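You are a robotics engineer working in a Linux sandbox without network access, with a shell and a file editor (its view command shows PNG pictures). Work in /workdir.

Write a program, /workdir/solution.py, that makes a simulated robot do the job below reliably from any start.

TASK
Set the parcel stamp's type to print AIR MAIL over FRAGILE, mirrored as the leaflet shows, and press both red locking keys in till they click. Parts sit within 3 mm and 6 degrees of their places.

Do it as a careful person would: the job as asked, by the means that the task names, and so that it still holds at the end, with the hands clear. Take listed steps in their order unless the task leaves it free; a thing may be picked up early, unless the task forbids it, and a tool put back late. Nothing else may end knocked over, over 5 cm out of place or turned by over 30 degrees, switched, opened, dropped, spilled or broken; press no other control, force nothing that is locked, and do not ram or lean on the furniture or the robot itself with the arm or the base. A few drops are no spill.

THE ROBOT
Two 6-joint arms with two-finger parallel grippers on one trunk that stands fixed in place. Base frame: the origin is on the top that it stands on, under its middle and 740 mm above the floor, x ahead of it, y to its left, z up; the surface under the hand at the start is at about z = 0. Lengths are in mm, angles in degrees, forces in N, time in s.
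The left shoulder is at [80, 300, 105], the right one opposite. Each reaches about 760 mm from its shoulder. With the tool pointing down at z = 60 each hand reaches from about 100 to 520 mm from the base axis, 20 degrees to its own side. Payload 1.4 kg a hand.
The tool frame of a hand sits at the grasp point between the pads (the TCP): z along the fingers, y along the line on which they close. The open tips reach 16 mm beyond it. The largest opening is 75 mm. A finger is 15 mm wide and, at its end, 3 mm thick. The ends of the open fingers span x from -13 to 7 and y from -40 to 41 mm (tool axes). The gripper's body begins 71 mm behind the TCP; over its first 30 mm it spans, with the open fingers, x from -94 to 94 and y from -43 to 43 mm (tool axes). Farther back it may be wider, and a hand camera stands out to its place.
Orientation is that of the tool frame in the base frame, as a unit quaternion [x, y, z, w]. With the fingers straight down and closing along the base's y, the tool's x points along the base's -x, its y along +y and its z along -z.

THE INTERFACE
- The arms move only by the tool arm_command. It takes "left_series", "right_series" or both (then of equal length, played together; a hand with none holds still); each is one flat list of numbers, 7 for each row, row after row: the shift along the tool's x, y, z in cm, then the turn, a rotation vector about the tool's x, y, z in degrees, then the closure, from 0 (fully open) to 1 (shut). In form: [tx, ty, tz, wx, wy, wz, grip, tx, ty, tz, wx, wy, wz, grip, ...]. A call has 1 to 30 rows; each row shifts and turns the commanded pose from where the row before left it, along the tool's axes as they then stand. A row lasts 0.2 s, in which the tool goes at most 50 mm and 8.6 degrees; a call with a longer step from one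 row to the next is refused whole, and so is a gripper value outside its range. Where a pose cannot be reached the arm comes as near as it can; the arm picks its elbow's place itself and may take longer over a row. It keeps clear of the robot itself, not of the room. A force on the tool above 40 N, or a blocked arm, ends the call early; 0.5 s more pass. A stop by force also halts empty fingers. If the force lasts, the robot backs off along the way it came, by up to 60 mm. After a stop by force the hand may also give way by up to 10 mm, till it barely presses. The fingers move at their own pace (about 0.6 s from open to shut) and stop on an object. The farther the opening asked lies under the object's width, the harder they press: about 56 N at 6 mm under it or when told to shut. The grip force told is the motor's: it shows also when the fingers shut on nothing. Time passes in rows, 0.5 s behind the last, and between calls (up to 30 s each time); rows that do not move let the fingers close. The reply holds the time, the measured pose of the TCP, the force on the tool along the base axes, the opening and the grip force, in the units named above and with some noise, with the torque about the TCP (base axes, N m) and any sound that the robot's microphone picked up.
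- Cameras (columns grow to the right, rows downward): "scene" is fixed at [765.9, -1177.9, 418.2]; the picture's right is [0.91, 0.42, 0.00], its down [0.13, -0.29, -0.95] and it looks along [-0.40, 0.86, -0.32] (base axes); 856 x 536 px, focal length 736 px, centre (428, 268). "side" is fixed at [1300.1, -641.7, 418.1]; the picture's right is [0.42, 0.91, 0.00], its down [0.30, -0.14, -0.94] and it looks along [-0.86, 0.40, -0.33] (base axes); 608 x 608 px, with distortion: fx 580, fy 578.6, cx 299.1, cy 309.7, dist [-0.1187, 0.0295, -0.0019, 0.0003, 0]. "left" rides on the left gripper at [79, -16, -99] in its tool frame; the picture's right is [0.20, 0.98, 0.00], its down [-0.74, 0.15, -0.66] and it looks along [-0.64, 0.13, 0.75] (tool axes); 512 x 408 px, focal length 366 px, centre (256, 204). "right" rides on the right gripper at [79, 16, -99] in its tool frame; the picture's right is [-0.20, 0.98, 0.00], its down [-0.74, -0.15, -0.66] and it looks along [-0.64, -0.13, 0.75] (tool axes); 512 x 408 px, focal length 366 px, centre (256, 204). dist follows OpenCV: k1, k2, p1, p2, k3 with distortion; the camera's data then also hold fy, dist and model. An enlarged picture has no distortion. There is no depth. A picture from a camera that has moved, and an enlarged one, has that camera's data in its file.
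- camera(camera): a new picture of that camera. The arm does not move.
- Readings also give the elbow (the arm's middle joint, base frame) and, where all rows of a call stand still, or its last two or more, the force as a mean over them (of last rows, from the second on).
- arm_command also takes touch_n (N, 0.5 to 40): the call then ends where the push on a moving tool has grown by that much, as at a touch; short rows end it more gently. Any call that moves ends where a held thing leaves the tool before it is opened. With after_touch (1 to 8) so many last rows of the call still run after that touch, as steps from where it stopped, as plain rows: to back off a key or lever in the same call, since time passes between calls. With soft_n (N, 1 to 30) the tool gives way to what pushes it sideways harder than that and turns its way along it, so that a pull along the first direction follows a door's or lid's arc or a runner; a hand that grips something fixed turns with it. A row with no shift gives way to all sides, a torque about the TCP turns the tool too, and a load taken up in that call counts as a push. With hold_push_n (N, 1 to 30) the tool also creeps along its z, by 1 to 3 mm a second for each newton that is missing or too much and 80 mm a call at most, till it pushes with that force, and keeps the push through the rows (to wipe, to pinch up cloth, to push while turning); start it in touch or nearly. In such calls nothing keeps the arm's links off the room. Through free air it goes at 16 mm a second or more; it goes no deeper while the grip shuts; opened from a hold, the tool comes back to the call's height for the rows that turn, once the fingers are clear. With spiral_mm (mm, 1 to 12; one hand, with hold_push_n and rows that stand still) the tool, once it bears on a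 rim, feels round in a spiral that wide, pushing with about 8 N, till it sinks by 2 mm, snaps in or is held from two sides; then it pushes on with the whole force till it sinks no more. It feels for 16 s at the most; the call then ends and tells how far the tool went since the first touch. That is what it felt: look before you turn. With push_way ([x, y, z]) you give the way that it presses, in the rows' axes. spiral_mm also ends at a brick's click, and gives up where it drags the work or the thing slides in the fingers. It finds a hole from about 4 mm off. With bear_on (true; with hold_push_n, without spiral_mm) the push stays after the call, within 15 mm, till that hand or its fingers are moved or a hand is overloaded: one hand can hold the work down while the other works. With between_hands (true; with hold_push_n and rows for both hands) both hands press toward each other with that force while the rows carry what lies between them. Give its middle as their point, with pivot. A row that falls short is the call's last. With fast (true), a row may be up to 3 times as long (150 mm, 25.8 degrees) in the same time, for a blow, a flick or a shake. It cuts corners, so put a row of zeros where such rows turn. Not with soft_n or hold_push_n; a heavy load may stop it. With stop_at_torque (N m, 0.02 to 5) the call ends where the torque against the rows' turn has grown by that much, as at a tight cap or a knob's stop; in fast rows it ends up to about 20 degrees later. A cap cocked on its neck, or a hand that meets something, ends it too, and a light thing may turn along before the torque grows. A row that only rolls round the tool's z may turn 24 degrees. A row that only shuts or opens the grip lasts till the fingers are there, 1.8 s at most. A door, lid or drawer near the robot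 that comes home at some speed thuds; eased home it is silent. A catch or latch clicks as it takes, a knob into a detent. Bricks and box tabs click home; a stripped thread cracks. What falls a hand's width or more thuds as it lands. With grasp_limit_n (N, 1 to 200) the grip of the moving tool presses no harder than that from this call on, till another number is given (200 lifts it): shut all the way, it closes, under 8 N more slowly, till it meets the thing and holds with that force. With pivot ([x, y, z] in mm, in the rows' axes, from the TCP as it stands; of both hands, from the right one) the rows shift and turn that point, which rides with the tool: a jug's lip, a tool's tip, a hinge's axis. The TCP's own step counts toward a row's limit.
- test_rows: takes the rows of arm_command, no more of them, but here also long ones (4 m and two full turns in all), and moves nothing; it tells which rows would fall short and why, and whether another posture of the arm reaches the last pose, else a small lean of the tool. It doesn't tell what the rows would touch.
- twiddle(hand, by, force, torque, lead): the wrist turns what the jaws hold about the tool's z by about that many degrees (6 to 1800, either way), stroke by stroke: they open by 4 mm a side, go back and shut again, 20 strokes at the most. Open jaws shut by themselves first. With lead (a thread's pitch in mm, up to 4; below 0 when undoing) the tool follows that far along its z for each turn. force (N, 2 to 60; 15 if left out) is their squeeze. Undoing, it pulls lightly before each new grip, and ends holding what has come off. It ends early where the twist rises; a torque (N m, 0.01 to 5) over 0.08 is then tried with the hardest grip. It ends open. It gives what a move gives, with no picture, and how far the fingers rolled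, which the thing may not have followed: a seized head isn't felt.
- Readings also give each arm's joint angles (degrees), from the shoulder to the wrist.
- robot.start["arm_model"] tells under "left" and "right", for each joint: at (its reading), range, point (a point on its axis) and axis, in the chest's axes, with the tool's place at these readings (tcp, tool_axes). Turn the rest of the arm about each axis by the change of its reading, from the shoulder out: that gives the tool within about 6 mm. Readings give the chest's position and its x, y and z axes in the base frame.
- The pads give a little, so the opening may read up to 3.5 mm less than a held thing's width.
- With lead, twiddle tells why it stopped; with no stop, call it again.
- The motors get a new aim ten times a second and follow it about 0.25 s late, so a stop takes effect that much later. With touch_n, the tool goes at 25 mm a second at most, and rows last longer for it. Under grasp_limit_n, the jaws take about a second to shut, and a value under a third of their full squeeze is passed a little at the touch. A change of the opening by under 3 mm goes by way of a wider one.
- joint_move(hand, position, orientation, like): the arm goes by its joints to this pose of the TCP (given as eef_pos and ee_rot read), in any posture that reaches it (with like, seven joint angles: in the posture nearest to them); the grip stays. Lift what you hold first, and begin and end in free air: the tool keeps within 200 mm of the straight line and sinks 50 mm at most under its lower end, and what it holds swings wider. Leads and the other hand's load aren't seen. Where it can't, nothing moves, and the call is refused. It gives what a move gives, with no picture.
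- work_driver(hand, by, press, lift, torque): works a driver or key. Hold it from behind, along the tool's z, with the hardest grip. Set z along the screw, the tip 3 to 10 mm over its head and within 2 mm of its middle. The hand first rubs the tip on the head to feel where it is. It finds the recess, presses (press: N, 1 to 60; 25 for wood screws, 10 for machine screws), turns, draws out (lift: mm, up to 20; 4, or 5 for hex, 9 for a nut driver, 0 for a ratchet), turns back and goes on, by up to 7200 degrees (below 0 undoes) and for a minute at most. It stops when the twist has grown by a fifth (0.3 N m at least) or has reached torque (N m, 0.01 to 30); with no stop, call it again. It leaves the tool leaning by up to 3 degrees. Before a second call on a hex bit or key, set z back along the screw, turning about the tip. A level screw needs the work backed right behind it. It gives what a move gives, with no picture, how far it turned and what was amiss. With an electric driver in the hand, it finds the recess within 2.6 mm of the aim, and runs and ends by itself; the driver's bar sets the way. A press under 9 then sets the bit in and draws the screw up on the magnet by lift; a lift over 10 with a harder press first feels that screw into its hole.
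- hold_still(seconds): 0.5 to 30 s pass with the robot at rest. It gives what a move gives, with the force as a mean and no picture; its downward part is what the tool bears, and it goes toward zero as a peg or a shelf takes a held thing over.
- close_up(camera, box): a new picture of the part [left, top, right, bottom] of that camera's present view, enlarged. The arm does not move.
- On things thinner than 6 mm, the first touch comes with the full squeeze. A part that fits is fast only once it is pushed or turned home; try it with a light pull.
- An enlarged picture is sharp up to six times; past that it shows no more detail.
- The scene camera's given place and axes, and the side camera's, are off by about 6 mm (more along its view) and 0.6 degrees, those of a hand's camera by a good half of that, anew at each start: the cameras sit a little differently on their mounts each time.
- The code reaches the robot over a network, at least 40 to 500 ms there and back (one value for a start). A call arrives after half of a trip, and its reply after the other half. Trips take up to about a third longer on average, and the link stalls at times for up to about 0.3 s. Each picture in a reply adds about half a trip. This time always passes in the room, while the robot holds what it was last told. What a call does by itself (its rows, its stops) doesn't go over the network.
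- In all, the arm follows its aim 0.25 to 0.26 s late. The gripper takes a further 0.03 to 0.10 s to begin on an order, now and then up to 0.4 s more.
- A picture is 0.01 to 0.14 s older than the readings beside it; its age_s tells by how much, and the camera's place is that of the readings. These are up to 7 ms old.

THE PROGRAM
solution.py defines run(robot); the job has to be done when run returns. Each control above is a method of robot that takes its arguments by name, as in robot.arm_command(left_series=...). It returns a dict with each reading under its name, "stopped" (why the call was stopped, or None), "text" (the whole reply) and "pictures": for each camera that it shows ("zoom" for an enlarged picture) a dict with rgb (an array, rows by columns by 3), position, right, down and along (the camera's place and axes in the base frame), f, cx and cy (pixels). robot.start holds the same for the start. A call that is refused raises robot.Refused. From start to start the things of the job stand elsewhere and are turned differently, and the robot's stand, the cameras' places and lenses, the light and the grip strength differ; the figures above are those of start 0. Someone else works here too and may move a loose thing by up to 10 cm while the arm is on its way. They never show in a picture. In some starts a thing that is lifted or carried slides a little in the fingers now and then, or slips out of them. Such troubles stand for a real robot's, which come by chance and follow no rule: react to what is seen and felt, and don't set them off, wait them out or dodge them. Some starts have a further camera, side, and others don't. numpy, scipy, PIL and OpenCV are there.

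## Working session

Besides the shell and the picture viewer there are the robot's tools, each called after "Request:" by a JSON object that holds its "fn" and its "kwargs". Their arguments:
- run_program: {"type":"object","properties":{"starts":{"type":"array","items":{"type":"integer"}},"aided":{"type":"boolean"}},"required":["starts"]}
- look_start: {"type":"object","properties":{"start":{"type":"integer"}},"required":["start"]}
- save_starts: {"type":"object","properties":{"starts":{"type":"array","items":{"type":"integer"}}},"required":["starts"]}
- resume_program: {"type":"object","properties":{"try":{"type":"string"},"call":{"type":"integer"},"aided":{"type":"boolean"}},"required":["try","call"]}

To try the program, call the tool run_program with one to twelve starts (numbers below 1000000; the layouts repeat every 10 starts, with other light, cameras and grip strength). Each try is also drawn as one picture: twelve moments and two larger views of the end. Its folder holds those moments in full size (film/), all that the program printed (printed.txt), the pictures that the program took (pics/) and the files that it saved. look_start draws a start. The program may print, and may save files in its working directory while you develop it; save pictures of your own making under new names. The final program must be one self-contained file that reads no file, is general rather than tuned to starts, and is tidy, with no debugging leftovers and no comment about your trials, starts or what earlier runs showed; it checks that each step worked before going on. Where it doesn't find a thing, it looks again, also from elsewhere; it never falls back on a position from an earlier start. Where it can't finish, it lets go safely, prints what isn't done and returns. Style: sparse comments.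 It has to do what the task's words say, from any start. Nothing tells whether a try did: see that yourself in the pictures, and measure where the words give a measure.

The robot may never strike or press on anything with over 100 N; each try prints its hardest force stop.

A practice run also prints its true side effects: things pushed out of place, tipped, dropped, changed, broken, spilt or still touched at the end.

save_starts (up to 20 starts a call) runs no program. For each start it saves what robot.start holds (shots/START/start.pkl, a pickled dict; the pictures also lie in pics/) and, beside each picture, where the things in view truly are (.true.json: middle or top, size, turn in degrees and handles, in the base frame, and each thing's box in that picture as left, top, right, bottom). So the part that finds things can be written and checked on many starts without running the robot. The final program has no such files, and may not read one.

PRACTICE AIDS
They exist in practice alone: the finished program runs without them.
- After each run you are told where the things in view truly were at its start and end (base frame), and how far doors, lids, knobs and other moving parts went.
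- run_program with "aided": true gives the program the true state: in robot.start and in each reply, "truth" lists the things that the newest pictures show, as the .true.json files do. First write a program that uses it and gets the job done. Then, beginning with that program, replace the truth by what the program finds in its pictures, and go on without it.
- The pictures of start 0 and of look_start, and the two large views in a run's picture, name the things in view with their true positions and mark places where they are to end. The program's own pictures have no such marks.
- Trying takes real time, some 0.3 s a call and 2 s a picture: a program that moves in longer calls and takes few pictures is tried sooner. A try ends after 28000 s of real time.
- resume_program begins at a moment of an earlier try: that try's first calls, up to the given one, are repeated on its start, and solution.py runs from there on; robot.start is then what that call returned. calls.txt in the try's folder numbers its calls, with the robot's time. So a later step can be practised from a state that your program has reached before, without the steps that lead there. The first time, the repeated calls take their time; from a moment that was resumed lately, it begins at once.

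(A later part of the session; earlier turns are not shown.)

```bash
cd /workdir/src; cat p5_parts.py p6_room.py p7_arm.py
```

```text
# ---------------------------------------------------------------- type blocks and keys

# A part's frame lies in the middle of its body: x along the row, y toward its letter's head, z out of its face.
KEY, BLANK = "key", "blank"
TYPE_SIZE, KEY_SIZE, LETTER_RISE = np.array([16., 20, 21]), np.array([14., 20, 20]), 2
ANY_TILT = (8, 8, 5, 8, 8, 8)
HALO = .1  # a part's colour seems to reach this far beyond it
BEVEL, PLATE = [(-.3, 0), (0, -.3)], [(0, -.3), (-.35, .35)]  # profiles of edges
TYPE_FOOT, KEY_FOOT = [(-1, 0), (0, -1.5)], [(-1.4, 0), (0, -2.3)]
SPINE, BOWL = [(1, -1), (1, 1)], [(1, 1), (-.2, 1), (-.8, .78), (-1, .45), (-.8, .13), (-.2, -.05), (1, -.05)]
STROKES = {  # mirrored, as on the type; T, Y and P are spares
    "A": [[(-1.04, -1), (0, 1), (1.04, -1)], [(-.7, -.38), (.7, -.38)]],
    "E": [[(-.92, 1), (.92, 1), (.92, -1), (-.92, -1)], [(.92, 0), (-.5, 0)]],
    "F": [[(-.92, 1), (.92, 1), (.92, -1)], [(.92, 0), (-.5, 0)]],
    "G": [[(-.9, .52), (-.55, .87), (0, 1), (.55, .87), (.93, .45), (1.04, 0), (.93, -.45), (.55, -.87), (0, -1),
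           (-.55, -.87), (-.95, -.5), (-.95, -.12), (-.1, -.12)]],
    "I": [[(0, -1), (0, 1)]],
    "L": [[(-.92, -1), (.92, -1), (.92, 1)]],
    "M": [[(1.16, -1), (1.16, 1), (0, -.4), (-1.16, 1), (-1.16, -1)]],
    "P": [SPINE, BOWL],
    "R": [SPINE, BOWL, [(0, -.05), (-1, -1)]],
    "T": [[(0, -1), (0, 1)], [(-1.1, 1), (1.1, 1)]],
    "Y": [[(0, -1), (0, 0)], [(-1.05, 1), (0, 0), (1.05, 1)]]}
LETTER_HALF, STROKE_WIDTH = np.array([4.5, 6.6]), 2


def size_of(kind):
    return KEY_SIZE if kind == KEY else TYPE_SIZE


def face_corners(size, axis, side):
    return np.roll([(side, -1, -1), (side, 1, -1), (side, 1, 1), (side, -1, 1)], axis, 1) * size / 2


def facing_sides(size, eye, least=0.):
    return [(axis, side) for axis in range(3) for side in (-1, 1) if side * eye[axis] - size[axis] / 2 > least * norm(eye)]


def foot_of(size):
    return KEY_FOOT if size is KEY_SIZE else TYPE_FOOT


def cuboid_edges(size, lettered):
    profiles = {(2, -1): foot_of(size), (2, 1): PLATE if lettered else BEVEL}

    def edges(eye):
        wide, found = facing_sides(size, eye, .08 if size is KEY_SIZE else 0), []  # a key's gloss hides grazed faces
        for first, second in itertools.combinations(itertools.product(range(3), (-1, 1)), 2):
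            (a, s), (b, t), shown = first, second, [first in wide, second in wide]
            if a == b or not any(shown):
                continue
            across = np.eye(3)[[a, b]] * [[s], [t]]
            corner = across.sum(0) * (size / 2 + HALO)
            sight = across @ (eye - corner) / norm(across @ (eye - corner))
            profile = np.array(profiles.get(second, BEVEL))
            outward = sight[::-1] * np.where(shown, -1, 1)
            offset, bare = profile[(profile @ outward).argmax()], across[1 - shown.index(True)]
            if lettered and second == (2, 1) and shown[1]:
                if sight[0] < -.55:
                    continue  # the letter stands out over this edge
                offset, bare = ((-.3, 0), across[1]) if sight[0] > .15 else (offset, UNKNOWN)
            elif all(shown):
                if abs(sight).min() < .2 or second == (2, -1):
                    continue
                offset, bare = profile.mean(0), UNKNOWN
            along = np.eye(3)[3 - a - b] * (size / 2 - 1.5)
            found.append((corner + offset @ across - along, corner + offset @ across + along, bare))
        return np.array(found, float)
    return edges


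def part_colours(view, white, sheen=False):
    """How much each pixel looks like a block's bare side, and like a key; with `sheen`, a pink rim counts as key."""
    red, yellow, _ = view.tint(white)
    tan = np.clip((yellow - .07) / .08, 0, 1) * np.clip((.6 * yellow + .08 - red) / .06, 0, 1)
    key = np.clip((red - abs(yellow) - .3) / .15, 0, 1)
    if sheen:
        rim = cv2.blur(key, (int(view.f / 9),) * 2) > .03
        key = np.maximum(key, rim * np.clip((red - abs(yellow) - .12) / .08, 0, 1))
    return tan, key


def turned_faces(faces, turn):
    return {(int(abs(turn[axis]).argmax()), int(side * turn[axis].sum())) for axis, side in faces}


class Part:
    """A block or key. `kind` is None for a block that has shown no letter; `bare` holds the faces seen without one."""

    def __init__(self, kind, T):
        self.kind, self.T, self.bare = kind, T, set()
        self.setbacks = self.looks = 0

    @property
    def size(self):
        return size_of(self.kind)

    @property
    def place(self):
        return self.T[:3, 3]

    @property
    def bottom(self):
        return self.place[2] - abs(self.T[2, :3]) @ self.size / 2

    @property
    def yaw(self):
        """The heading of its level edges, modulo 90 degrees."""
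        return heading(self.T[:, abs(self.T[2, :3]).argmin()])

    def at(self, T):
        return Part(self.kind, T)

    def box(self):
        return self.T, -self.size / 2, self.size / 2 + (0, 0, 0 if self.kind in (KEY, BLANK) else LETTER_RISE)

    def corners(self):
        return apply(self.T, corners(*self.box()[1:]))

    def frames(self):
        """The poses in which the part is just the same."""
        return [self.T @ pose(rz(turn)) for turn in ((0, 180) if self.kind in (KEY, BLANK, "I") else (0,))]

    def unseen_faces(self):
        """The normals of the faces that may still bear a letter, the most upward first."""
        faces = [side * self.T[:3, axis] for axis in (1, 2) for side in (-1, 1) if (axis, side) not in self.bare]
        return np.array(sorted(faces, key=lambda normal: -normal[2])).reshape(-1, 3)

    def face_toward(self, way):
        """Takes that side for its face which looks most nearly this way."""
        turn = max((rx(roll).round() for roll in (0, 90, 180, 270)), key=lambda R: way @ self.T[:3, :3] @ R[:, 2])
        self.T, self.bare = self.T @ pose(turn), turned_faces(self.bare, turn)

    def adopt(self, reading):
        """Takes over a new reading, and keeps what is known of hidden faces if it lies as before."""
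        turn = (reading.T[:3, :3].T @ self.T[:3, :3]).round()
        same = abs(turn[0, 0]) == 1 and norm(turn @ turn.T - np.eye(3)) < .1
        shown = turned_faces(reading.bare, turn)
        if reading.kind in (None, KEY) and same and (self.kind in (None, BLANK, KEY) or (2, 1) not in shown):
            self.T, self.bare = reading.T @ pose(turn), self.bare | shown
        else:
            self.kind, self.T, self.bare = reading.kind, reading.T, reading.bare


def paint(canvas, uv, value):
    cv2.fillConvexPoly(canvas, (uv * 16).round().astype(np.int32), value, shift=4)


def colour_pattern(uv_of, shape, size, eye, lettered):
    """Weights that reward a part's colour on its bare faces and count it against the letter's face and the rim."""
    pattern = np.zeros(shape, np.float32)
    paint(pattern, cv2.convexHull(uv_of(corners(-size / 2 - 1.5, size / 2 + 1.5)).astype(np.float32))[:, 0], -.5)
    for face in facing_sides(size, eye):
        paint(pattern, uv_of(face_corners(size, *face)), -1 if lettered and face == (2, 1) else 2)
    return pattern


def resting_turns(is_key, leaning):
    """The ways in which a part may lie: its turn, whether a letter shows, and the headings to try."""
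    if leaning:
        rests = [(turn(a), False) for turn in (rx, ry, lambda a: ry(90) @ rz(a)) for a in (20, 45, 70)]
        if not is_key:
            rests += [(turn(a), True) for turn in (rx, ry) for a in (20, 45, 70, 110)]
            rests += [(ry(90) @ rz(a), True) for a in (20, 45, 70, 110, 135, 160)]
        return [(rest, lettered, np.arange(0, 360, 15)) for rest, lettered in rests]
    rests = [(np.eye(3), False, 180), (ry(90), False, 90 if is_key else 180)]
    if not is_key:
        rests += [(rx(90), False, 180), (np.eye(3), True, 180), (ry(90), True, 360), (rx(90), True, 360)]
    return [(rest, lettered, np.arange(0, period, 7.5)) for rest, lettered, period in rests]


def rough_poses(view, colour, seed, level, is_key, reach, leaning=False):
    """Poses (with whether a letter shows) of a part resting at some level near a point, by its colour alone."""
    size, fine, half = size_of(KEY if is_key else None), 1.7, 36
    middle = view.project(seed)
    seed = view.on_level(middle, level + 10)
    ratio, span = view.scale(seed) / fine, half + int(reach * fine)
    grid = middle + np.moveaxis(np.mgrid[-span:span + 1, -span:span + 1][::-1], 0, -1) * ratio
    patch = .5 + sample(cv2.GaussianBlur((colour - .5) * view.free, (0, 0), ratio / 2), grid)
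    found = []
    for rest, lettered, turns in resting_turns(is_key, leaning):
        tries = []
        for turn in turns:
            T = pose(rz(turn) @ rest, seed)
            eye = apply(inv(T), view.eye)
            if lettered and (2, 1) not in facing_sides(size, eye):
                continue
            pattern = colour_pattern(lambda points: half + (view.project(apply(T, points)) - middle) / ratio,
                                     (2 * half + 1,) * 2, size, eye, lettered)
            _, score, _, at = cv2.minMaxLoc(cv2.matchTemplate(patch, pattern, cv2.TM_CCORR) - float((pattern == 2).sum()))
            T[:3, 3] = view.on_level(middle + (np.array(at) + half - span) * ratio, level + abs(rest[2]) @ size / 2)
            tries.append((score, turn, T))
        tries.sort(key=lambda t: -t[0])
        others = [t for t in tries if abs(wrap(t[1] - tries[0][1], turns[1] * len(turns))) > 25]
        found += [(score, T, lettered) for score, _, T in tries[:1] + others[:1]]
    found.sort(key=lambda f: -f[0])
    return [(T, lettered) for score, T, lettered in found[:14] if score > max(0, .7 * found[0][0] - 30)]


def colour_match(view, colour, T, size, lettered):
    pattern = colour_pattern(lambda points: view.project(apply(T, points)), colour.shape, size,
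                             apply(inv(T), view.eye), lettered) * view.free
    bare = (pattern == 2).sum()
    return ((pattern * colour).sum() - bare) / (bare + 15 * view.scale(T[:3, 3]) ** 2)


def spill(view, colour, T, size):
    """How much of a part's colour lies in a ring around it."""
    points, px = apply(T, corners(-size / 2, size / 2)), view.scale(T[:3, 3])
    ring = (view.outline(points, 6 * px) - view.outline(points, 2 * px)) * view.free
    return (colour * ring).sum() / max(1, ring.sum())


def face_picture(view, T):
    """The brightness of a block's face at the letter's height, four pixels to the mm, x to the right and y up."""
    y, x = np.mgrid[9.5:-9.6:-.25, -7.5:7.6:.25]
    return sample(view.log[..., 1], view.project(apply(T, np.dstack([x, y, 0 * x + TYPE_SIZE[2] / 2 + LETTER_RISE / 2]))))


def fit_cuboid(view, colour, T, size, lettered, doubt=(8, 8, 5, .6, .6, 8), axes=np.eye(3)):
    px = view.scale(T[:3, 3])
    return Fit(view, T, cuboid_edges(size, lettered), [max(2.5, px * mm) for mm in (2.5, 1.6, 1.1, .8, .7)], 1.2,
               doubt, axes, max(1, .3 * px), cv2.GaussianBlur(colour, (0, 0), 1.5))


def read_letter(view, T):
    """The letter on a block's face and the block's pose with y toward the letter's head; None if unclear."""
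    face = np.exp(face_picture(view, T))
    eye = apply(inv(T), view.eye) - (0, 0, TYPE_SIZE[2] / 2)
    sweep = np.clip(eye[:2] / max(eye[2], 1), -3, 3) * LETTER_RISE / 2
    readings = []
    for letter, strokes in STROKES.items():
        for way in (1,) if letter == "I" else (1, -1):
            drawn = np.ones((71, 55), np.float32)
            for stroke, along in itertools.product(strokes, np.linspace(-1, 1, 5)):
                uv = (way * np.array(stroke) * LETTER_HALF + along * sweep) * (4, -4) + (27, 35)
                cv2.polylines(drawn, [(uv * 16).round().astype(np.int32)], False, 0, int(4 * STROKE_WIDTH), shift=4)
            match = cv2.matchTemplate(face, cv2.GaussianBlur(drawn, (0, 0), 1.2), cv2.TM_CCOEFF_NORMED).max()
            readings.append((match, letter, way))
    (best, letter, way), (second, _, _) = sorted(readings)[:-3:-1]
    ink, ground = np.percentile(face[8:-8, 8:-8], (8, 92))
    in_sight = view.sees(apply(T, face_corners(TYPE_SIZE * (.7, .8, 1), 2, 1))).all() and eye[2] > .35 * norm(eye)
    if in_sight and best > .78 and best - second > .05 and ink < .6 * ground:
        return letter, T @ pose(rz(90 - 90 * way))
    return None


def read_part(view, white, seed, level, is_key, expected, leaning=False):
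    """The part that best explains a close-up near a point, or None. It takes less to confirm an expected one."""
    colour, size = part_colours(view, white, level < 30)[is_key], size_of(KEY if is_key else None)
    best, found = (1.15, .9)[expected] + .2 * leaning, None
    for T, lettered in rough_poses(view, colour, seed, level, is_key, 12 if expected else 16, leaning):
        fit = fit_cuboid(view, colour, T, size, lettered)
        if leaning:
            fit = fit_cuboid(view, colour, fit_cuboid(view, colour, T, size, lettered, ANY_TILT).T, size, lettered, ANY_TILT)
        elif fit.quality() < .8 and level > 3:  # it may rest on a rib or a rail
            tilted = fit_cuboid(view, colour, T, size, lettered, ANY_TILT)
            fit = tilted if tilted.quality() > max(.75, fit.quality() + .15) else fit
        letter = read_letter(view, fit.T) if lettered else None
        score = fit.quality() + colour_match(view, colour, fit.T, size, lettered) + (.25 if letter else -.1 * lettered)
        if score > best and fit.seen.mean() > .6 and (letter or fit.quality() - spill(view, colour, fit.T, size) > .55):
            best, found = score, Part(*letter or (KEY if is_key else None, fit.T))
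            for face in facing_sides(size, apply(inv(found.T), view.eye), .25):
                points = apply(found.T, face_corners(size - 4 * (1 - np.eye(3)[face[0]]), *face))
                points = np.vstack([points, (points + points.mean(0)) / 2, points.mean(0)])
                if (sample(colour * view.free, view.project(points)) > .5).mean() > .8:
                    found.bare.add(face)
    return found


def find_foot(view, white, part):
    """The pose of a key or a blank, rolled so that its chamfered foot lies where the picture shows it."""
    colour, px = cv2.GaussianBlur(part_colours(view, white)[part.kind == KEY], (0, 0), 1.5), view.scale(part.place)

    def merit(T):
        fit = Fit(view, T, cuboid_edges(part.size, False), [max(2.5, px * mm) for mm in (2, 1.4, 1, .7, .5)], 1.2,
                  (4, 4, 4, 1, 1, 3), near=max(.7, .15 * px), colour=colour)
        return fit.quality() + .08 * (T is part.T) - .1 * (T[2, 2] < -.5)

    return max([part.T] + [part.T @ pose(rx(roll)) for roll in (90, 180, 270)], key=merit)


def fit_held(view, white, part):
    """The pose of a part between the fingers, in the tool's frame, and how well that explains the picture."""
    colour, lettered, best = part_colours(view, white)[part.kind == KEY], part.kind in STROKES, (0, part.T)
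    axes = view.hand[:3, :3] @ ry(heading(-view.hand[2, 2::-2]))  # z the way in which it may have slid
    clear = copy.copy(view)
    clear.free = np.ones_like(view.free)
    clear.screen = Boxes([(view.hand @ shift(y=side * (view.opening / 2 + 5)), (-33, -5.3, -60), (7.3, 5.3, 17))
                          for side in (-1, 1)])
    for slide, pitch in sorted(itertools.product((0, -4, 4, -8, 8), (0, -16, 16)), key=np.count_nonzero):
        T = shift(*slide * axes[:, 2]) @ view.hand @ pose(ry(pitch) @ part.T[:3, :3], part.place * (1, 0, 1))
        fit = fit_cuboid(clear, colour, T, part.size, lettered, (.8, .5, 5, .3, 2, .3), axes)
        score = fit.quality() + colour_match(view, colour, fit.T, part.size, lettered)
        if score > best[0] + .1:
            best = score, inv(view.hand) @ fit.T
        if score > 1.65:
            break
    return best[::-1]


# ---------------------------------------------------------------- keeping clear of things

def finger_back(z):
    """Where a finger's slanted back, and its pad's end, lie along the tool's x."""
    return np.interp(z, (-51, -46, -35, 12, 16), (-94, -70, -52, -7.8, -7.6))


def hand_balls(opening):
    """Balls (x, y, z, radius) in the tool's frame that stand for the hand."""
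    balls = []
    for z in (16, 12, 8, 4, 0, -5, -10, -16, -23, -30, -37, -44, -51):
        back = finger_back(z)
        thick = np.interp(z, (-45, -15, 0, 16), (25, 10, 6, 3))
        for x in np.linspace(back, 7, 4 if z > -10 else 6):
            balls += [(x, side * (opening / 2 + out), z, 0) for side in (-1, 1) for out in (0, thick)]
    wide = max(43, opening / 2 + 28)
    balls += [(x, y, -72, 12) for x in np.linspace(-85, -2, 6) for y in np.linspace(9 - wide, wide - 9, 6)]
    balls += [(-44, 0, z, 31) for z in (-100, -125)] + [(86, 17, -109, 19)]
    balls += [(x, x / 5, -112, 9) for x in (0, 15, 30, 45, 60)]
    return np.array(balls, float)


def arm_balls(points, axes):
    elbow, knuckle, wrist = points[2:5]
    balls = [(*(elbow + t * (knuckle - elbow)), 48) for t in np.linspace(0, 1, 7)]
    return np.array(balls + [(*(wrist - d * axes[4]), 38) for d in (-10, 20, 50)])


class Boxes:
    """Things in the way, each as (pose, low corner, high corner)."""

    def __init__(self, boxes, floor=0.):
        self.boxes, self.floor = boxes, floor
        frames = np.array([inv(T @ pose(p=np.add(lo, hi) / 2)) for T, lo, hi in boxes])
        self.turns, self.shifts = frames[:, :3, :3].transpose(0, 2, 1), frames[:, None, :3, 3]
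        self.halves = np.array([np.subtract(hi, lo) / 2 for _, lo, hi in boxes])[:, None]

    def distance(self, points):
        beyond = abs(points @ self.turns + self.shifts) - self.halves
        return (norm(np.maximum(beyond, 0), axis=2) + np.minimum(beyond.max(2), 0)).min(0)

    def screens(self, eye, points):
        """Which of the points are hidden from the eye."""
        start = eye[None] @ self.turns + self.shifts
        way = points @ self.turns + self.shifts - start + 1e-9
        a, b = (-self.halves - start) / way, (self.halves - start) / way
        enter, leave = np.minimum(a, b).max(2), np.maximum(a, b).min(2)
        return ((enter < leave) & (enter < 1) & (leave > 0)).any(0)

    def clearance(self, q, balls):
        """The room left at these joint angles, in mm; the bulky parts must keep 4 mm more than the fingertips."""
        T, points, axes = chain(q)
        hand = np.c_[apply(T, balls[:, :3]), balls[:, 3] + np.interp(balls[:, 2], (-50, -10), (4, 0))]
        every = np.vstack([hand, arm_balls(points, axes)])
        upper_arm = points[1] + np.outer(np.linspace(0, 1, 9), points[2] - points[1])
        own = (norm(hand[:, None, :3] - upper_arm, axis=2).min(1) - hand[:, 3]).min() - 35
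        return min(own, (np.minimum(self.distance(every[:, :3]), every[:, 2] - self.floor) - every[:, 3]).min())


def robot_boxes():
    boxes = [(shift(), (-51, -51, 0), (51, 51, 55)), (pose(ry(-13)), (-32, -32, 0), (32, 32, 480)),
             (shift(60, 300), (-150, -55, 60), (70, 55, 640)), (shift(60, 300), (0, -75, 320), (260, 75, 640))]
    for side in (-300, 300):
        boxes += [(shift(60, side), (-36, -100, 0), (36, 100, 20)), (shift(60, side), (-38, -38, 0), (38, 38, 75))]
    return boxes


def leaflet_boxes(T, half=LEAFLET_HALF):
    return [(T @ pose(rx(LEAFLET_LEAN)), (-half, -2, -8), (half, LEAFLET_HEIGHT + 5, 3)),
            (T, (-.75 * half, 65, 0), (.75 * half, 200, 110))]


def joint_steps(a, b, mm=40, degrees=7.5):
    """Joint angles from a to b, so close together that the tool can go from each to the next in one row."""
    count = max(1, math.ceil(abs(b - a).max() / degrees))
    while True:
        steps = np.linspace(a, b, count + 1)
        poses = [fk(q) for q in steps]
        worst = (np.array([gap(A, B) for A, B in zip(poses, poses[1:])]) / (mm, degrees)).max()
        if worst <= 1:
            return list(steps[1:])
        count = math.ceil(count * worst)


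def line_steps(A, B, mm=40, degrees=7.5):
    distance, angle = gap(A, B)
    move, count = twist(A, B), max(1, math.ceil(max(distance / mm, angle / degrees) - 1e-6))
    return [pose(rot(move[3:] * t) @ A[:3, :3], A[:3, 3] + move[:3] * t) for t in np.arange(1, count + 1) / count]


# ---------------------------------------------------------------- moving and looking

class Setback(Exception):
    """A step went wrong; the job may go on after a new look."""


def closure_for(opening):
    return min(1, max(0, 1 - opening / FULL_OPENING))


def series(path, closure):
    steps = [inv(A) @ B for A, B in zip(path, path[1:])]
    return [float(x) for step in steps for x in (*(step[:3, 3] / 10), *rotvec(step), closure)]


class Arm:
    """The right arm. All poses are true ones, as far as the calibration knows."""

    def __init__(self, robot):
        self.robot, self.clicks = robot, 0
        self.note(robot.start)
        self.calibration = Calibration(inv(self.told) @ camera_pose(robot.start["pictures"]["right"]))
        self.aim, self.closure, self.open_view = self.told, 0., None

    def note(self, reply):
        self.told = pose(Rotation.from_quat(reply["right_ee_rot"]).as_matrix(), reply["right_eef_pos"])
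        self.opening, self.force = reply["right_opening"], np.array(reply["right_wrist_force"])
        self.clicks += any(sound in reply.get("text", "").lower() for sound in ("click", "snap"))

    @property
    def T(self):
        return self.calibration.true(self.told)

    @property
    def goal(self):
        return self.calibration.true(self.aim)

    def slack(self, T):
        """Degrees left to the nearest joint limit at a pose."""
        q = ik(T)
        told = q - self.calibration.offsets
        return min((told - LOW).min(), (HIGH - told).min(), q[2] - LOW[2])

    def aims(self, poses):
        return [fk(ik(T) - self.calibration.offsets) for T in poses]

    def allows(self, poses, opening):
        """Whether the robot would go through these poses; it keeps a wide berth from its own body."""
        path = [self.aim] + self.aims(poses[::-math.ceil(len(poses) / 30)][::-1])
        return "fall short" not in self.robot.test_rows(right_series=series(path, closure_for(opening)))["text"]

    def play(self, poses, **options):
        """Runs through the poses, one to a row; gives the reason if the robot stopped early."""
        aims = self.aims(poses)
        aims = [step for A, B in zip([self.aim] + aims, aims) for step in line_steps(A, B, 49, 8.5)]
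        for first in range(0, len(aims), 30):
            path = [self.aim] + aims[first:first + 30]
            reply = self.robot.arm_command(right_series=series(path, self.closure), **options)
            self.note(reply)
            stopped = reply["stopped"] or ("out of reach" if "out of reach" in reply["text"] else None)
            self.aim = self.told if stopped else path[-1]
            if stopped:
                return stopped
        return None

    def line(self, T, mm=40, **options):
        return self.play(line_steps(self.goal, T, mm) + [T], **options)

    def nudge(self, T, **options):
        """Moves by what is missing to a pose, which makes up for the joints' friction and sag."""
        return self.line(T @ inv(self.T) @ self.goal, **options)

    def settle(self, T, within=.5, tries=3, mm=40):
        """Nudges till the pose is reached, or till something holds the hand back."""
        before = math.inf
        for _ in range(tries):
            miss = max(gap(self.T, T))
            if miss < within or miss > max(2.5, .8 * before) or self.nudge(T, mm=mm):
                break
            before = miss

    def wait(self, seconds):
        self.note(self.robot.hold_still(seconds=seconds))

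    def steady(self):
        """Waits while the arm may still swing; a stretched one does so for long."""
        if ik(self.T)[2] < 55:
            self.wait(2)

    def set_jaws(self, opening):
        """The opening for the rows to come."""
        self.closure = closure_for(opening)

    def jaws(self, opening):
        self.set_jaws(opening)
        self.play([self.goal] * 2)

    def park_left(self):
        """Folds the left arm up over its base, before it turns: a wall may stand close by."""
        start = self.robot.start
        q = ik(pose(Rotation.from_quat(start["left_ee_rot"]).as_matrix(), np.add(start["left_eef_pos"], (0, -600, 0))))
        folded = np.r_[q[0], PARKED[1:]]
        steps = [q] + joint_steps(q, folded) + joint_steps(folded, PARKED)
        self.robot.arm_command(left_series=series([fk(step) for step in steps], 0))

    def look(self, box=None):
        reply = self.robot.camera(camera="right") if box is None else self.robot.close_up(camera="right", box=box)
        view = self.locate(View(reply["pictures"]["right" if box is None else "zoom"], self.opening))
        if box is None and self.opening > 70:
            self.open_view = view
        return view

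    def locate(self, view):
        view.T = self.calibration.camera(view)
        view.hand = view.T @ inv(self.calibration.mount)
        view.free = np.ones_like(view.free)
        margin = view.f / 366 * (3 if self.calibration.x.any() else 14)
        for hull in finger_hulls(view.opening) + [corners((-94, -43, -84), (7, 43, -64))]:
            view.hide(apply(view.hand, hull), margin)
        return view

    def imagine(self, T):
        """The frame of the wide picture that the open hand would take at a pose."""
        view = copy.copy(self.open_view)
        view.T = T @ self.calibration.mount
        return view

    def zoom(self, point, span):
        """An enlarged picture, `span` mm high, around a point."""
        view = self.imagine(self.T)
        size = np.array(view.free.shape[::-1])
        half = size * min(.5, max(1 / 12, span * view.scale(point) / size[1] / 2))
        middle = np.clip(view.project(point) + .5, half, size - half)
        return self.look([float(x) for x in np.clip(np.r_[middle - half, middle + half], 0, np.tile(size, 2))])
```

```bash
cd /workdir/src; cat p8_scene.py
```

```text
# ---------------------------------------------------------------- what stands where

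GAZE = np.array([-.39, -.08, .917])  # a line of sight, in the tool's axes, that passes well clear of the fingers
TRAY_TOP, CELL = 9, 12


class Scene:
    """Finds the stamp, the leaflet and the loose parts, and takes the arm safely among them."""

    def __init__(self, arm):
        self.arm = arm
        self.stamp = self.white = self.held = self.focus = None
        self.leaflet, self.parts, self.trays = [], [], []
        self.stamp_in_doubt = False
        self.rows = [[] for _ in CHANNELS]  # the parts that are set, in the stamp's frame
        self.rng = np.random.default_rng(0)
        self.cells = np.moveaxis(np.mgrid[0:860:CELL, -1090:490:CELL, 0:1], 0, -1)[:, :, 0].astype(float)
        self.green = np.zeros(self.cells.shape[:2])
        self.spots = self.cells[::2, ::2].reshape(-1, 3) + (0, 0, 12)
        self.spots = self.spots[norm(self.spots - BASE, axis=1) < 790]
        self.unseen = np.ones(len(self.spots), bool)

    def fixtures(self):
        stamp = [] if self.stamp is None else [(self.stamp, *box) for box in STAMP_BOXES]
        return robot_boxes() + stamp + self.leaflet + [part.box() for part in self.set_parts()]

    def set_parts(self):
        return [part.at(self.stamp @ part.T) for row in self.rows for part in row]

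    def obstacles(self, but=None):
        """All but one part; the table is taken to be as high as it seems under that one."""
        floor = 0 if but is None else np.clip(but.bottom - self.level_at(but.place), -6, 6)
        trays = [(shift(z=floor) @ T, lo, hi) for T, lo, hi in self.trays]
        return Boxes(self.fixtures() + trays + [part.box() for part in self.parts if part is not but], floor)

    def route(self, goal, opening, beyond=()):
        """Poses that lead to a pose through free air, or None. The robot must also allow those beyond it."""
        boxes, balls = self.obstacles(), hand_balls(max(self.arm.opening, opening))
        if self.held is not None:
            balls = np.vstack([balls, (*self.held.T[:3, 3], 17)])
        ends = ik(self.arm.goal), ik(goal)

        def room(q):
            return np.array([boxes.clearance(q, balls), (apply(fk(q), balls[:, :3])[:, 2] - balls[:, 3]).min() - 20])

        tight = [(room(q) - 1.5, fk(q)[:3, 3]) for q in ends]

        def free(a, b):
            for q in joint_steps(a, b, 15, 5):
                if (room(q) < np.min([least + norm(fk(q)[:3, 3] - end) / 5 for least, end in tight], 0).clip(max=22)).any():
                    return False
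            return True

        def exits(q):
            T = fk(q)
            azimuth, radius = q[0], norm(T[:2, 3] - BASE[:2])
            raised = [shift(z=max(30, height - T[2, 3])) @ T for height in (90, 150)] + [T @ shift(z=-80)]
            stations = (min(radius, 420), 200, 25), (min(radius, 280), 170, 5), (310, 190, 22)
            first = [ik(U) for U in raised if self.arm.slack(U) > 1]
            second = [ik(U) for U in (polar(azimuth, *station, q[5]) for station in stations) if self.arm.slack(U) > 1]
            return [[q]] + [[q, a] for a in first + second] + [[q, a, b] for a in first for b in second]

        ways = [a + b[::-1] for a in exits(ends[0]) for b in exits(ends[1])]
        ways.sort(key=lambda way: abs(np.diff(way, axis=0)).max(1).sum() + 10 * len(way))
        known, refusals = {}, 0
        for way in ways:
            legs = {(a.tobytes(), b.tobytes()): (a, b) for a, b in zip(way, way[1:])}
            if all(known.get(name, True) for name in legs) and all(
                    known[name] if name in known else known.setdefault(name, free(*leg)) for name, leg in legs.items()):
                poses = [fk(q) for leg in legs.values() for q in joint_steps(*leg)]
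                if self.arm.allows(poses + list(beyond), opening):
                    return poses
                refusals += 1
                if refusals == (2 if beyond else 6):
                    break
        return None

    def travel(self, goal, opening=None, way=None):
        way = way or self.route(goal, self.arm.opening if opening is None else opening)
        if way is None:
            raise Setback("no free way")
        if opening is not None:
            self.arm.set_jaws(opening)
        stopped = self.arm.play(way + [goal])
        if not stopped and (np.array(gap(self.arm.T, goal)) > (6, 2.5)).any():
            self.arm.aim = self.arm.told  # from here on, the aim makes up for the sag
            stopped = self.arm.line(goal)
        if stopped:
            raise Setback(stopped)

    def reaches(self, goal):
        """Goes to a pose if a way leads there."""
        way = self.route(goal, FULL_OPENING)
        if way:
            self.travel(goal, FULL_OPENING, way)
        return bool(way)

    def facing(self, target, R, distance):
        """The tool's pose, turned as R, in which the camera has a point in good sight."""
        return pose(R, target - R @ (self.arm.calibration.mount[:3, 3] + distance * GAZE))

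    def roomy(self, T, boxes, room=25):
        return self.arm.slack(T) > 2.5 and boxes.clearance(ik(T), hand_balls(FULL_OPENING)) > room

    def find_stamp(self):
        """A first fit of the stamp, as the uncalibrated arm sees it."""
        views = []
        for azimuth, radius in ((10, 270), (10, 170), (40, 230), (-25, 230), (70, 230), (-55, 230)):
            if not self.reaches(polar(azimuth, radius, *((190, 12) if radius > 200 else (150, 0)))):
                continue
            views.append(self.arm.look())
            self.white = table_colour(views)
            patch = wood_patch(views[-1], self.white)
            if len(patch) < 1500:
                continue
            target = np.median(views[-1].on_level(patch, STAMP_TOP), 0)
            for tilt, roll in ((8, 0), (16, -35), (16, 35), (24, 0)):
                T = self.facing(target, polar(heading(target - BASE), 0, 0, tilt, roll)[:3, :3], 215 + 2 * tilt)
                if norm(T[:2, 3] - BASE[:2]) > 370 or not self.roomy(T, self.obstacles()) or not self.reaches(T):
                    continue
                view = self.arm.look()
                patch = wood_patch(view, self.white)
                if len(patch) < 1500:
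                    break
                target, turn = np.median(view.on_level(patch, STAMP_TOP), 0), grain_heading(view, patch)
                fit = search_stamp(view, [pose(rz(turn + 90 * k), target) for k in range(4)], 42)
                if fully_seen(fit) and stamp_merit(fit) > 1.1 * stamp_merit(search_stamp(view, [fit.T @ pose(rz(180))], 0)):
                    return fit
        raise Setback("the stamp is not in sight")

    def calibrate(self):
        arm, fits, views = self.arm, [self.find_stamp()], []
        self.stamp, _ = arm.calibration.solve(fits)
        behind = pose(rz(heading(self.stamp[:3, 3] - BASE) - 90), (*self.stamp[:2, 3], 0))
        self.leaflet = leaflet_boxes(behind @ shift(y=110), 500)
        boxes, postures = self.obstacles(), []
        for _ in range(4000):
            R = rz(heading(self.stamp[:3, 3] - BASE)) @ rot(self.rng.uniform(-1, 1, 3) * (35, 35, 0)) @ DOWN
            R = R @ rz(self.rng.uniform(-100, 100))
            T = self.facing(self.stamp[:3, 3], R, self.rng.uniform(215, 330))
            if (R @ GAZE)[2] < -.7 and T[2, 3] > 125 and self.roomy(T, boxes, 35):
                postures.append(ik(T))
            if len(postures) == 300:
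                break
        used = [ik(arm.T)]
        while len(fits) < 14 and len(used) < min(24, len(postures)):
            spread = norm((np.array(postures)[:, None] - used) * (1, 1, 1, 1, 1, .35), axis=2).min(1)
            used.append(postures[spread.argmax()])
            if not self.reaches(fk(used[-1])):
                continue
            views.append(arm.look())
            fit = search_stamp(views[-1], [self.stamp], 30 if len(fits) < 5 else 12)
            if fully_seen(fit):
                fits.append(fit)
                self.stamp, _ = arm.calibration.solve(fits)
        if len(fits) < 6:
            raise Setback("the stamp cannot be measured")
        self.stamp, misfits = arm.calibration.solve(fits)
        fits = [fit for fit, misfit in zip(fits, misfits) if misfit < 2.5 * np.median(misfits)]
        self.stamp, _ = arm.calibration.solve(fits, finger_tips(views))
        return views

    def find_leaflet(self, views):
        for azimuth in (20, 50, -10, 80):
            if self.reaches(polar(azimuth, min(300, norm(self.stamp[:2, 3] - BASE[:2]) + 30), 260, 30)):
                views = views + [self.arm.look()]
        views = [self.arm.locate(view) for view in views]
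        for view in views:
            for box in STAMP_BOXES:
                view.hide(apply(self.stamp, corners(*box)), 4)
        self.white = table_colour(views)
        T, share = search_leaflet(views[-4:], self.stamp)
        if share > .45:
            self.leaflet = leaflet_boxes(T)

    def in_sight(self, view, points, boxes):
        """Which points a view shows near enough, from a fair angle, and unhidden."""
        ray = points - view.eye
        slope = -ray[:, 2] / norm(ray, axis=1)
        good = (norm(ray, axis=1) < 560) & (slope > .45) & (slope < .94) & (ray @ view.T[:3, 2] > 50)
        for offset in ((14, 0, 0), (-14, 0, 0), (0, 14, 0), (0, -14, 0)):
            if good.any():
                good[good] = view.sees(points[good] + view.T[:3, :3] @ offset)
        good[good] = ~boxes.screens(view.eye, points[good])
        return good

    def note_trays(self, view, boxes):
        red, _, bright = view.tint(self.white)
        points = self.cells.reshape(-1, 3) + (0, 0, TRAY_TOP - 2)
        seen = self.in_sight(view, points, boxes)
        green = sample(((red < -.06) & (bright < -.25)).astype(np.float32), view.project(points[seen]))
        self.green.reshape(-1)[seen] += 2 * green - .7
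        mask = cv2.morphologyEx((self.green > 0).astype(np.uint8), cv2.MORPH_CLOSE, np.ones((3, 3)))
        count, labels = cv2.connectedComponents(mask)
        self.trays = []
        for cells in (self.cells[labels == i] for i in range(1, count)):
            (x, y), size, turn = cv2.minAreaRect(cells[:, :2].astype(np.float32))
            if len(cells) > 12 and max(size) < 420:
                half = np.array(size) / 2 + CELL / 3
                self.trays.append((pose(rz(turn), (x, y, 0)), (*-half, 0), (*half, TRAY_TOP - 1)))

    def on_stamp(self, point):
        return point[2] > STAMP_TOP / 2 and (abs(apply(inv(self.stamp), point)[:2]) < np.add(STAMP_HALF, 14)).all()

    def level_at(self, point):
        if self.on_stamp(point):
            return STAMP_TOP - CHANNEL_DEPTH / 2
        return TRAY_TOP if self.trays and Boxes(self.trays).distance(np.array([(*point[:2], 4)]))[0] < -3.9 else 0

    def close_up(self, point, but=None):
        """An enlarged picture of a point, with what is known to stand before it masked."""
        near = self.arm.zoom(point, 75)
        around = point + corners((-8, -8, -5), (8, 8, 8))
        red, yellow, _ = near.tint(self.white)
        wood = ((red > .17) & (red > .6 * yellow) & (red < abs(yellow) + .3)).astype(np.uint8)
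        for T, lo, hi in self.obstacles(but).boxes:
            if not self.on_stamp(point) if T is self.stamp else norm(T[:3, 3] - point) > 15 and hi[2] > TRAY_TOP - 1:
                if Boxes([(T, lo, hi)]).screens(near.eye, around).any():
                    mask = near.outline(apply(T, corners(lo, hi)))
                    if T is self.stamp:
                        mask &= cv2.dilate(cv2.morphologyEx(wood, cv2.MORPH_OPEN, np.ones((3, 3))), np.ones((7, 7)))
                    near.free &= 1 - mask
        return near

    def read(self, view, point, level, is_key, expected=False):
        """The part near a point, or None. From afar its distance is told best by what it rests on."""
        part = (read_part(view, self.white, point, level, is_key, expected)
                or read_part(view, self.white, point, level, is_key, expected, leaning=True))
        if part and norm(part.place - view.eye) > 230 and not self.on_stamp(part.place):
            ray = part.place - view.eye
            part.T[:3, 3] += ray / ray[2] * (self.level_at(part.place) - part.bottom)
        return part

    def record(self, reading):
        """Enters a reading as the part known at that place, or as a new one."""
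        alike = [part for part in self.parts if (part.kind == KEY) == (reading.kind == KEY)
                 and norm(part.place - reading.place) < (15 if part.kind != reading.kind or not part.kind else 18)]
        if not alike:
            self.parts.append(reading)
            return reading
        part = min(alike, key=lambda part: norm(part.place - reading.place))
        part.adopt(reading)
        return part

    def observe(self, view, on_stamp=False):
        """Brings the trays and the loose parts up to date with a wide picture: those on the table, or on the stamp."""
        boxes = Boxes(self.fixtures())
        self.note_trays(view, boxes)
        self.unseen &= ~self.in_sight(view, self.spots, boxes)
        for is_key, colour in enumerate(part_colours(view, self.white)):
            fresh = (colour > .5).astype(np.uint8) & view.free
            for part in [part for part in self.parts if (part.kind == KEY) == is_key]:
                scale = view.scale(part.place)
                if (fresh & view.outline(part.corners(), 7 * scale)).sum() < 8 * scale ** 2:
                    if self.in_sight(view, part.place[None], self.obstacles(part))[0]:
                        self.lose(part)
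            if on_stamp:
                fresh &= view.outline(apply(self.stamp, corners(np.r_[STAMP_HALF, 0], -np.r_[STAMP_HALF, 0])))
            tried = []
            for _ in range(14):
                for part in self.parts + self.set_parts():
                    fresh &= 1 - view.outline(part.corners(), 6 * view.scale(part.place))
                seeds = [seed for seed in self.seeds(view, fresh, boxes, on_stamp) if all(norm(seed - t) > 8 for t in tried)]
                if not seeds:
                    break
                tried.append(seeds[0])
                reading = self.read(self.close_up(seeds[0]), seeds[0], self.level_at(seeds[0]), is_key)
                if reading:
                    self.record(reading)

    def seeds(self, view, mask, boxes, on_stamp):
        """Where patches of a part's colour and size lie, nearest first."""
        _, _, stats, middles = cv2.connectedComponentsWithStats(cv2.morphologyEx(mask, cv2.MORPH_OPEN, np.ones((2, 2))))
        found = []
        for (_, _, width, height, area), middle in zip(stats[1:], middles[1:]):
            seed = view.on_level(middle, self.level_at(view.on_level(middle, STAMP_TOP if on_stamp else 16)) + 10)
            scale, inside = view.scale(seed), (middle > 8).all() and (middle < np.array(mask.shape[::-1]) - 8).all()
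            if (inside and area > 35 * scale ** 2 and max(width, height) < 85 * scale and norm(seed - view.eye) < 600
                    and norm(seed - BASE) < 830 and seed[0] > -10 and not boxes.screens(view.eye, seed[None])[0]):
                found.append(seed)
        return sorted(found, key=lambda seed: norm(seed - view.eye))

    def lose(self, part, reach=135):
        """Forgets a part, and that the table around it has been searched."""
        if part in self.parts:
            self.parts.remove(part)
        self.unseen |= norm((self.spots - part.place)[:, :2], axis=1) < reach
        self.focus = part.place

    def viewpoints(self, targets, nearest, farthest, count=160):
        """Safe poses, drawn at random, that have one of the targets in the picture."""
        boxes, found = self.obstacles(), []
        for _ in range(8 * count):
            target = targets[self.rng.integers(len(targets))]
            R = polar(heading(target - BASE), 0, 0, *self.rng.uniform((-25, -110), (55, 110)))[:3, :3]
            R = rot(np.r_[target[:2] - BASE[:2], 0] / norm(target[:2] - BASE[:2]) * self.rng.uniform(-35, 35)) @ R
            T = self.facing(target, R, self.rng.uniform(nearest, farthest))
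            if T[2, 3] > 70 and norm(T[:2, 3] - BASE[:2]) < 560 and ik(T)[2] > 45 and self.roomy(T, boxes):
                found.append(T)
                if len(found) == count:
                    break
        return found

    def visit(self, poses, worth):
        """Goes to the pose whose picture would be worth most; False if none is worth anything."""
        here = ik(self.arm.goal)
        rated = [(worth(self.arm.imagine(T)) / (1 + abs(ik(T) - here).max() / 300), T) for T in poses]
        return any(value > 0 and self.reaches(T) for value, T in sorted(rated, key=lambda r: -r[0])[:5])

    def search(self, least=0.):
        """Looks at more of the table, first near the stamp or the last loss; False if no view would add so many spots."""
        boxes = Boxes(self.fixtures())
        spots = self.spots[self.unseen & (boxes.distance(self.spots) > 6)]
        weights = np.exp(-(norm(spots - (self.stamp[:3, 3] if self.focus is None else self.focus), axis=1) / 400) ** 2)
        if not len(spots):
            return False
        poses = self.viewpoints(self.rng.choice(spots, 200, p=weights / weights.sum()), 220, 480)
        if not self.visit(poses, lambda view: weights @ self.in_sight(view, spots, boxes) - least):
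            return False
        self.observe(self.arm.look())
        return True

    def reread(self, part, lenient=False):
        """Measures a part anew; False if it is not there. If lenient, its colour in its place is proof enough."""
        view = self.close_up(part.place, part)
        reading = self.read(view, part.place, max(0, part.bottom), part.kind == KEY, expected=True)
        if reading is None or norm(reading.place - part.place) > 25:
            whole = view.outline(part.corners())
            colour = part_colours(view, self.white)[part.kind == KEY][whole & view.free > 0]
            return lenient and (len(colour) < whole.sum() / 4 or colour.mean() > .25)
        if any(other is not part and norm(other.place - reading.place) < 10 for other in self.parts):
            return False
        part.adopt(reading)
        ray = part.place - view.eye
        if part.kind in (KEY, BLANK) and norm(ray) < min(230, 2 * abs(ray @ part.T[:3, 0])):  # only its wide side tells
            part.T = find_foot(view, self.white, part)
        return True

    def inspect(self, part):
        """Looks for a block's letter on the faces not seen yet; False if no view shows more."""
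        boxes, normals = self.obstacles(part), part.unseen_faces()
        part.looks += 1

        def worth(view):
            way = (view.eye - part.place) / norm(view.eye - part.place)
            clear = way[2] > .35 and not boxes.screens(view.eye, part.place + corners((-7, -7, -4), (7, 7, 8))).any()
            return clear * (normals @ way - .42).clip(0, .25).sum()

        if part.looks > 4 or not (normals[:, 2] > -.5).any():
            return False
        if not self.visit(self.viewpoints([part.place], 190, 400, 300), worth):
            return False
        if not self.reread(part):
            self.lose(part)
        return True

    def view_stamp(self):
        """A picture of the whole stamp from a new side, and the stamp's pose in it."""
        top = apply(self.stamp, list(itertools.product((-90, -30, 30, 90), (-45, 45), [16])))
        boxes, last = Boxes(robot_boxes() + self.leaflet), self.arm.imagine(self.arm.T).eye

        def worth(view):
            way = view.eye - top.mean(0)
            return self.in_sight(view, top, boxes).mean() ** 4 * way[2] ** 2 / norm(way) ** 2.5 * min(90, norm(view.eye - last))

        for nearest in (230, 300, 370):
            if not self.visit(self.viewpoints([self.stamp[:3, 3]], nearest, nearest + 70, 300), worth):
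                continue
            view = self.arm.look()
            bare = self.without_parts(view)
            fit, patch = search_stamp(bare, [self.stamp], 6), wood_patch(view, self.white)
            if fit.quality() < .6 and len(patch) > 1000:
                turn = wrap(grain_heading(view, patch) - heading(self.stamp[:, 0]), 90)
                guess = pose(rz(turn) @ self.stamp[:3, :3], np.median(view.on_level(patch, STAMP_TOP), 0))
                fit = search_stamp(view, [guess], 42)
            if fit.quality() >= .6:
                if gap(fit.T, self.stamp)[0] > 7:
                    self.stamp = pose(rz(heading(fit.T[:, 0])), (*fit.T[:2, 3], STAMP_TOP))
                return view, fit.T
        raise Setback("the stamp is not in sight")

    def without_parts(self, view):
        bare = copy.copy(view)
        for part in self.set_parts() + self.parts + ([self.held.at(view.hand @ self.held.T)] if self.held else []):
            bare.hide(part.corners(), 2 * view.scale(self.stamp[:3, 3]))
        return bare
```

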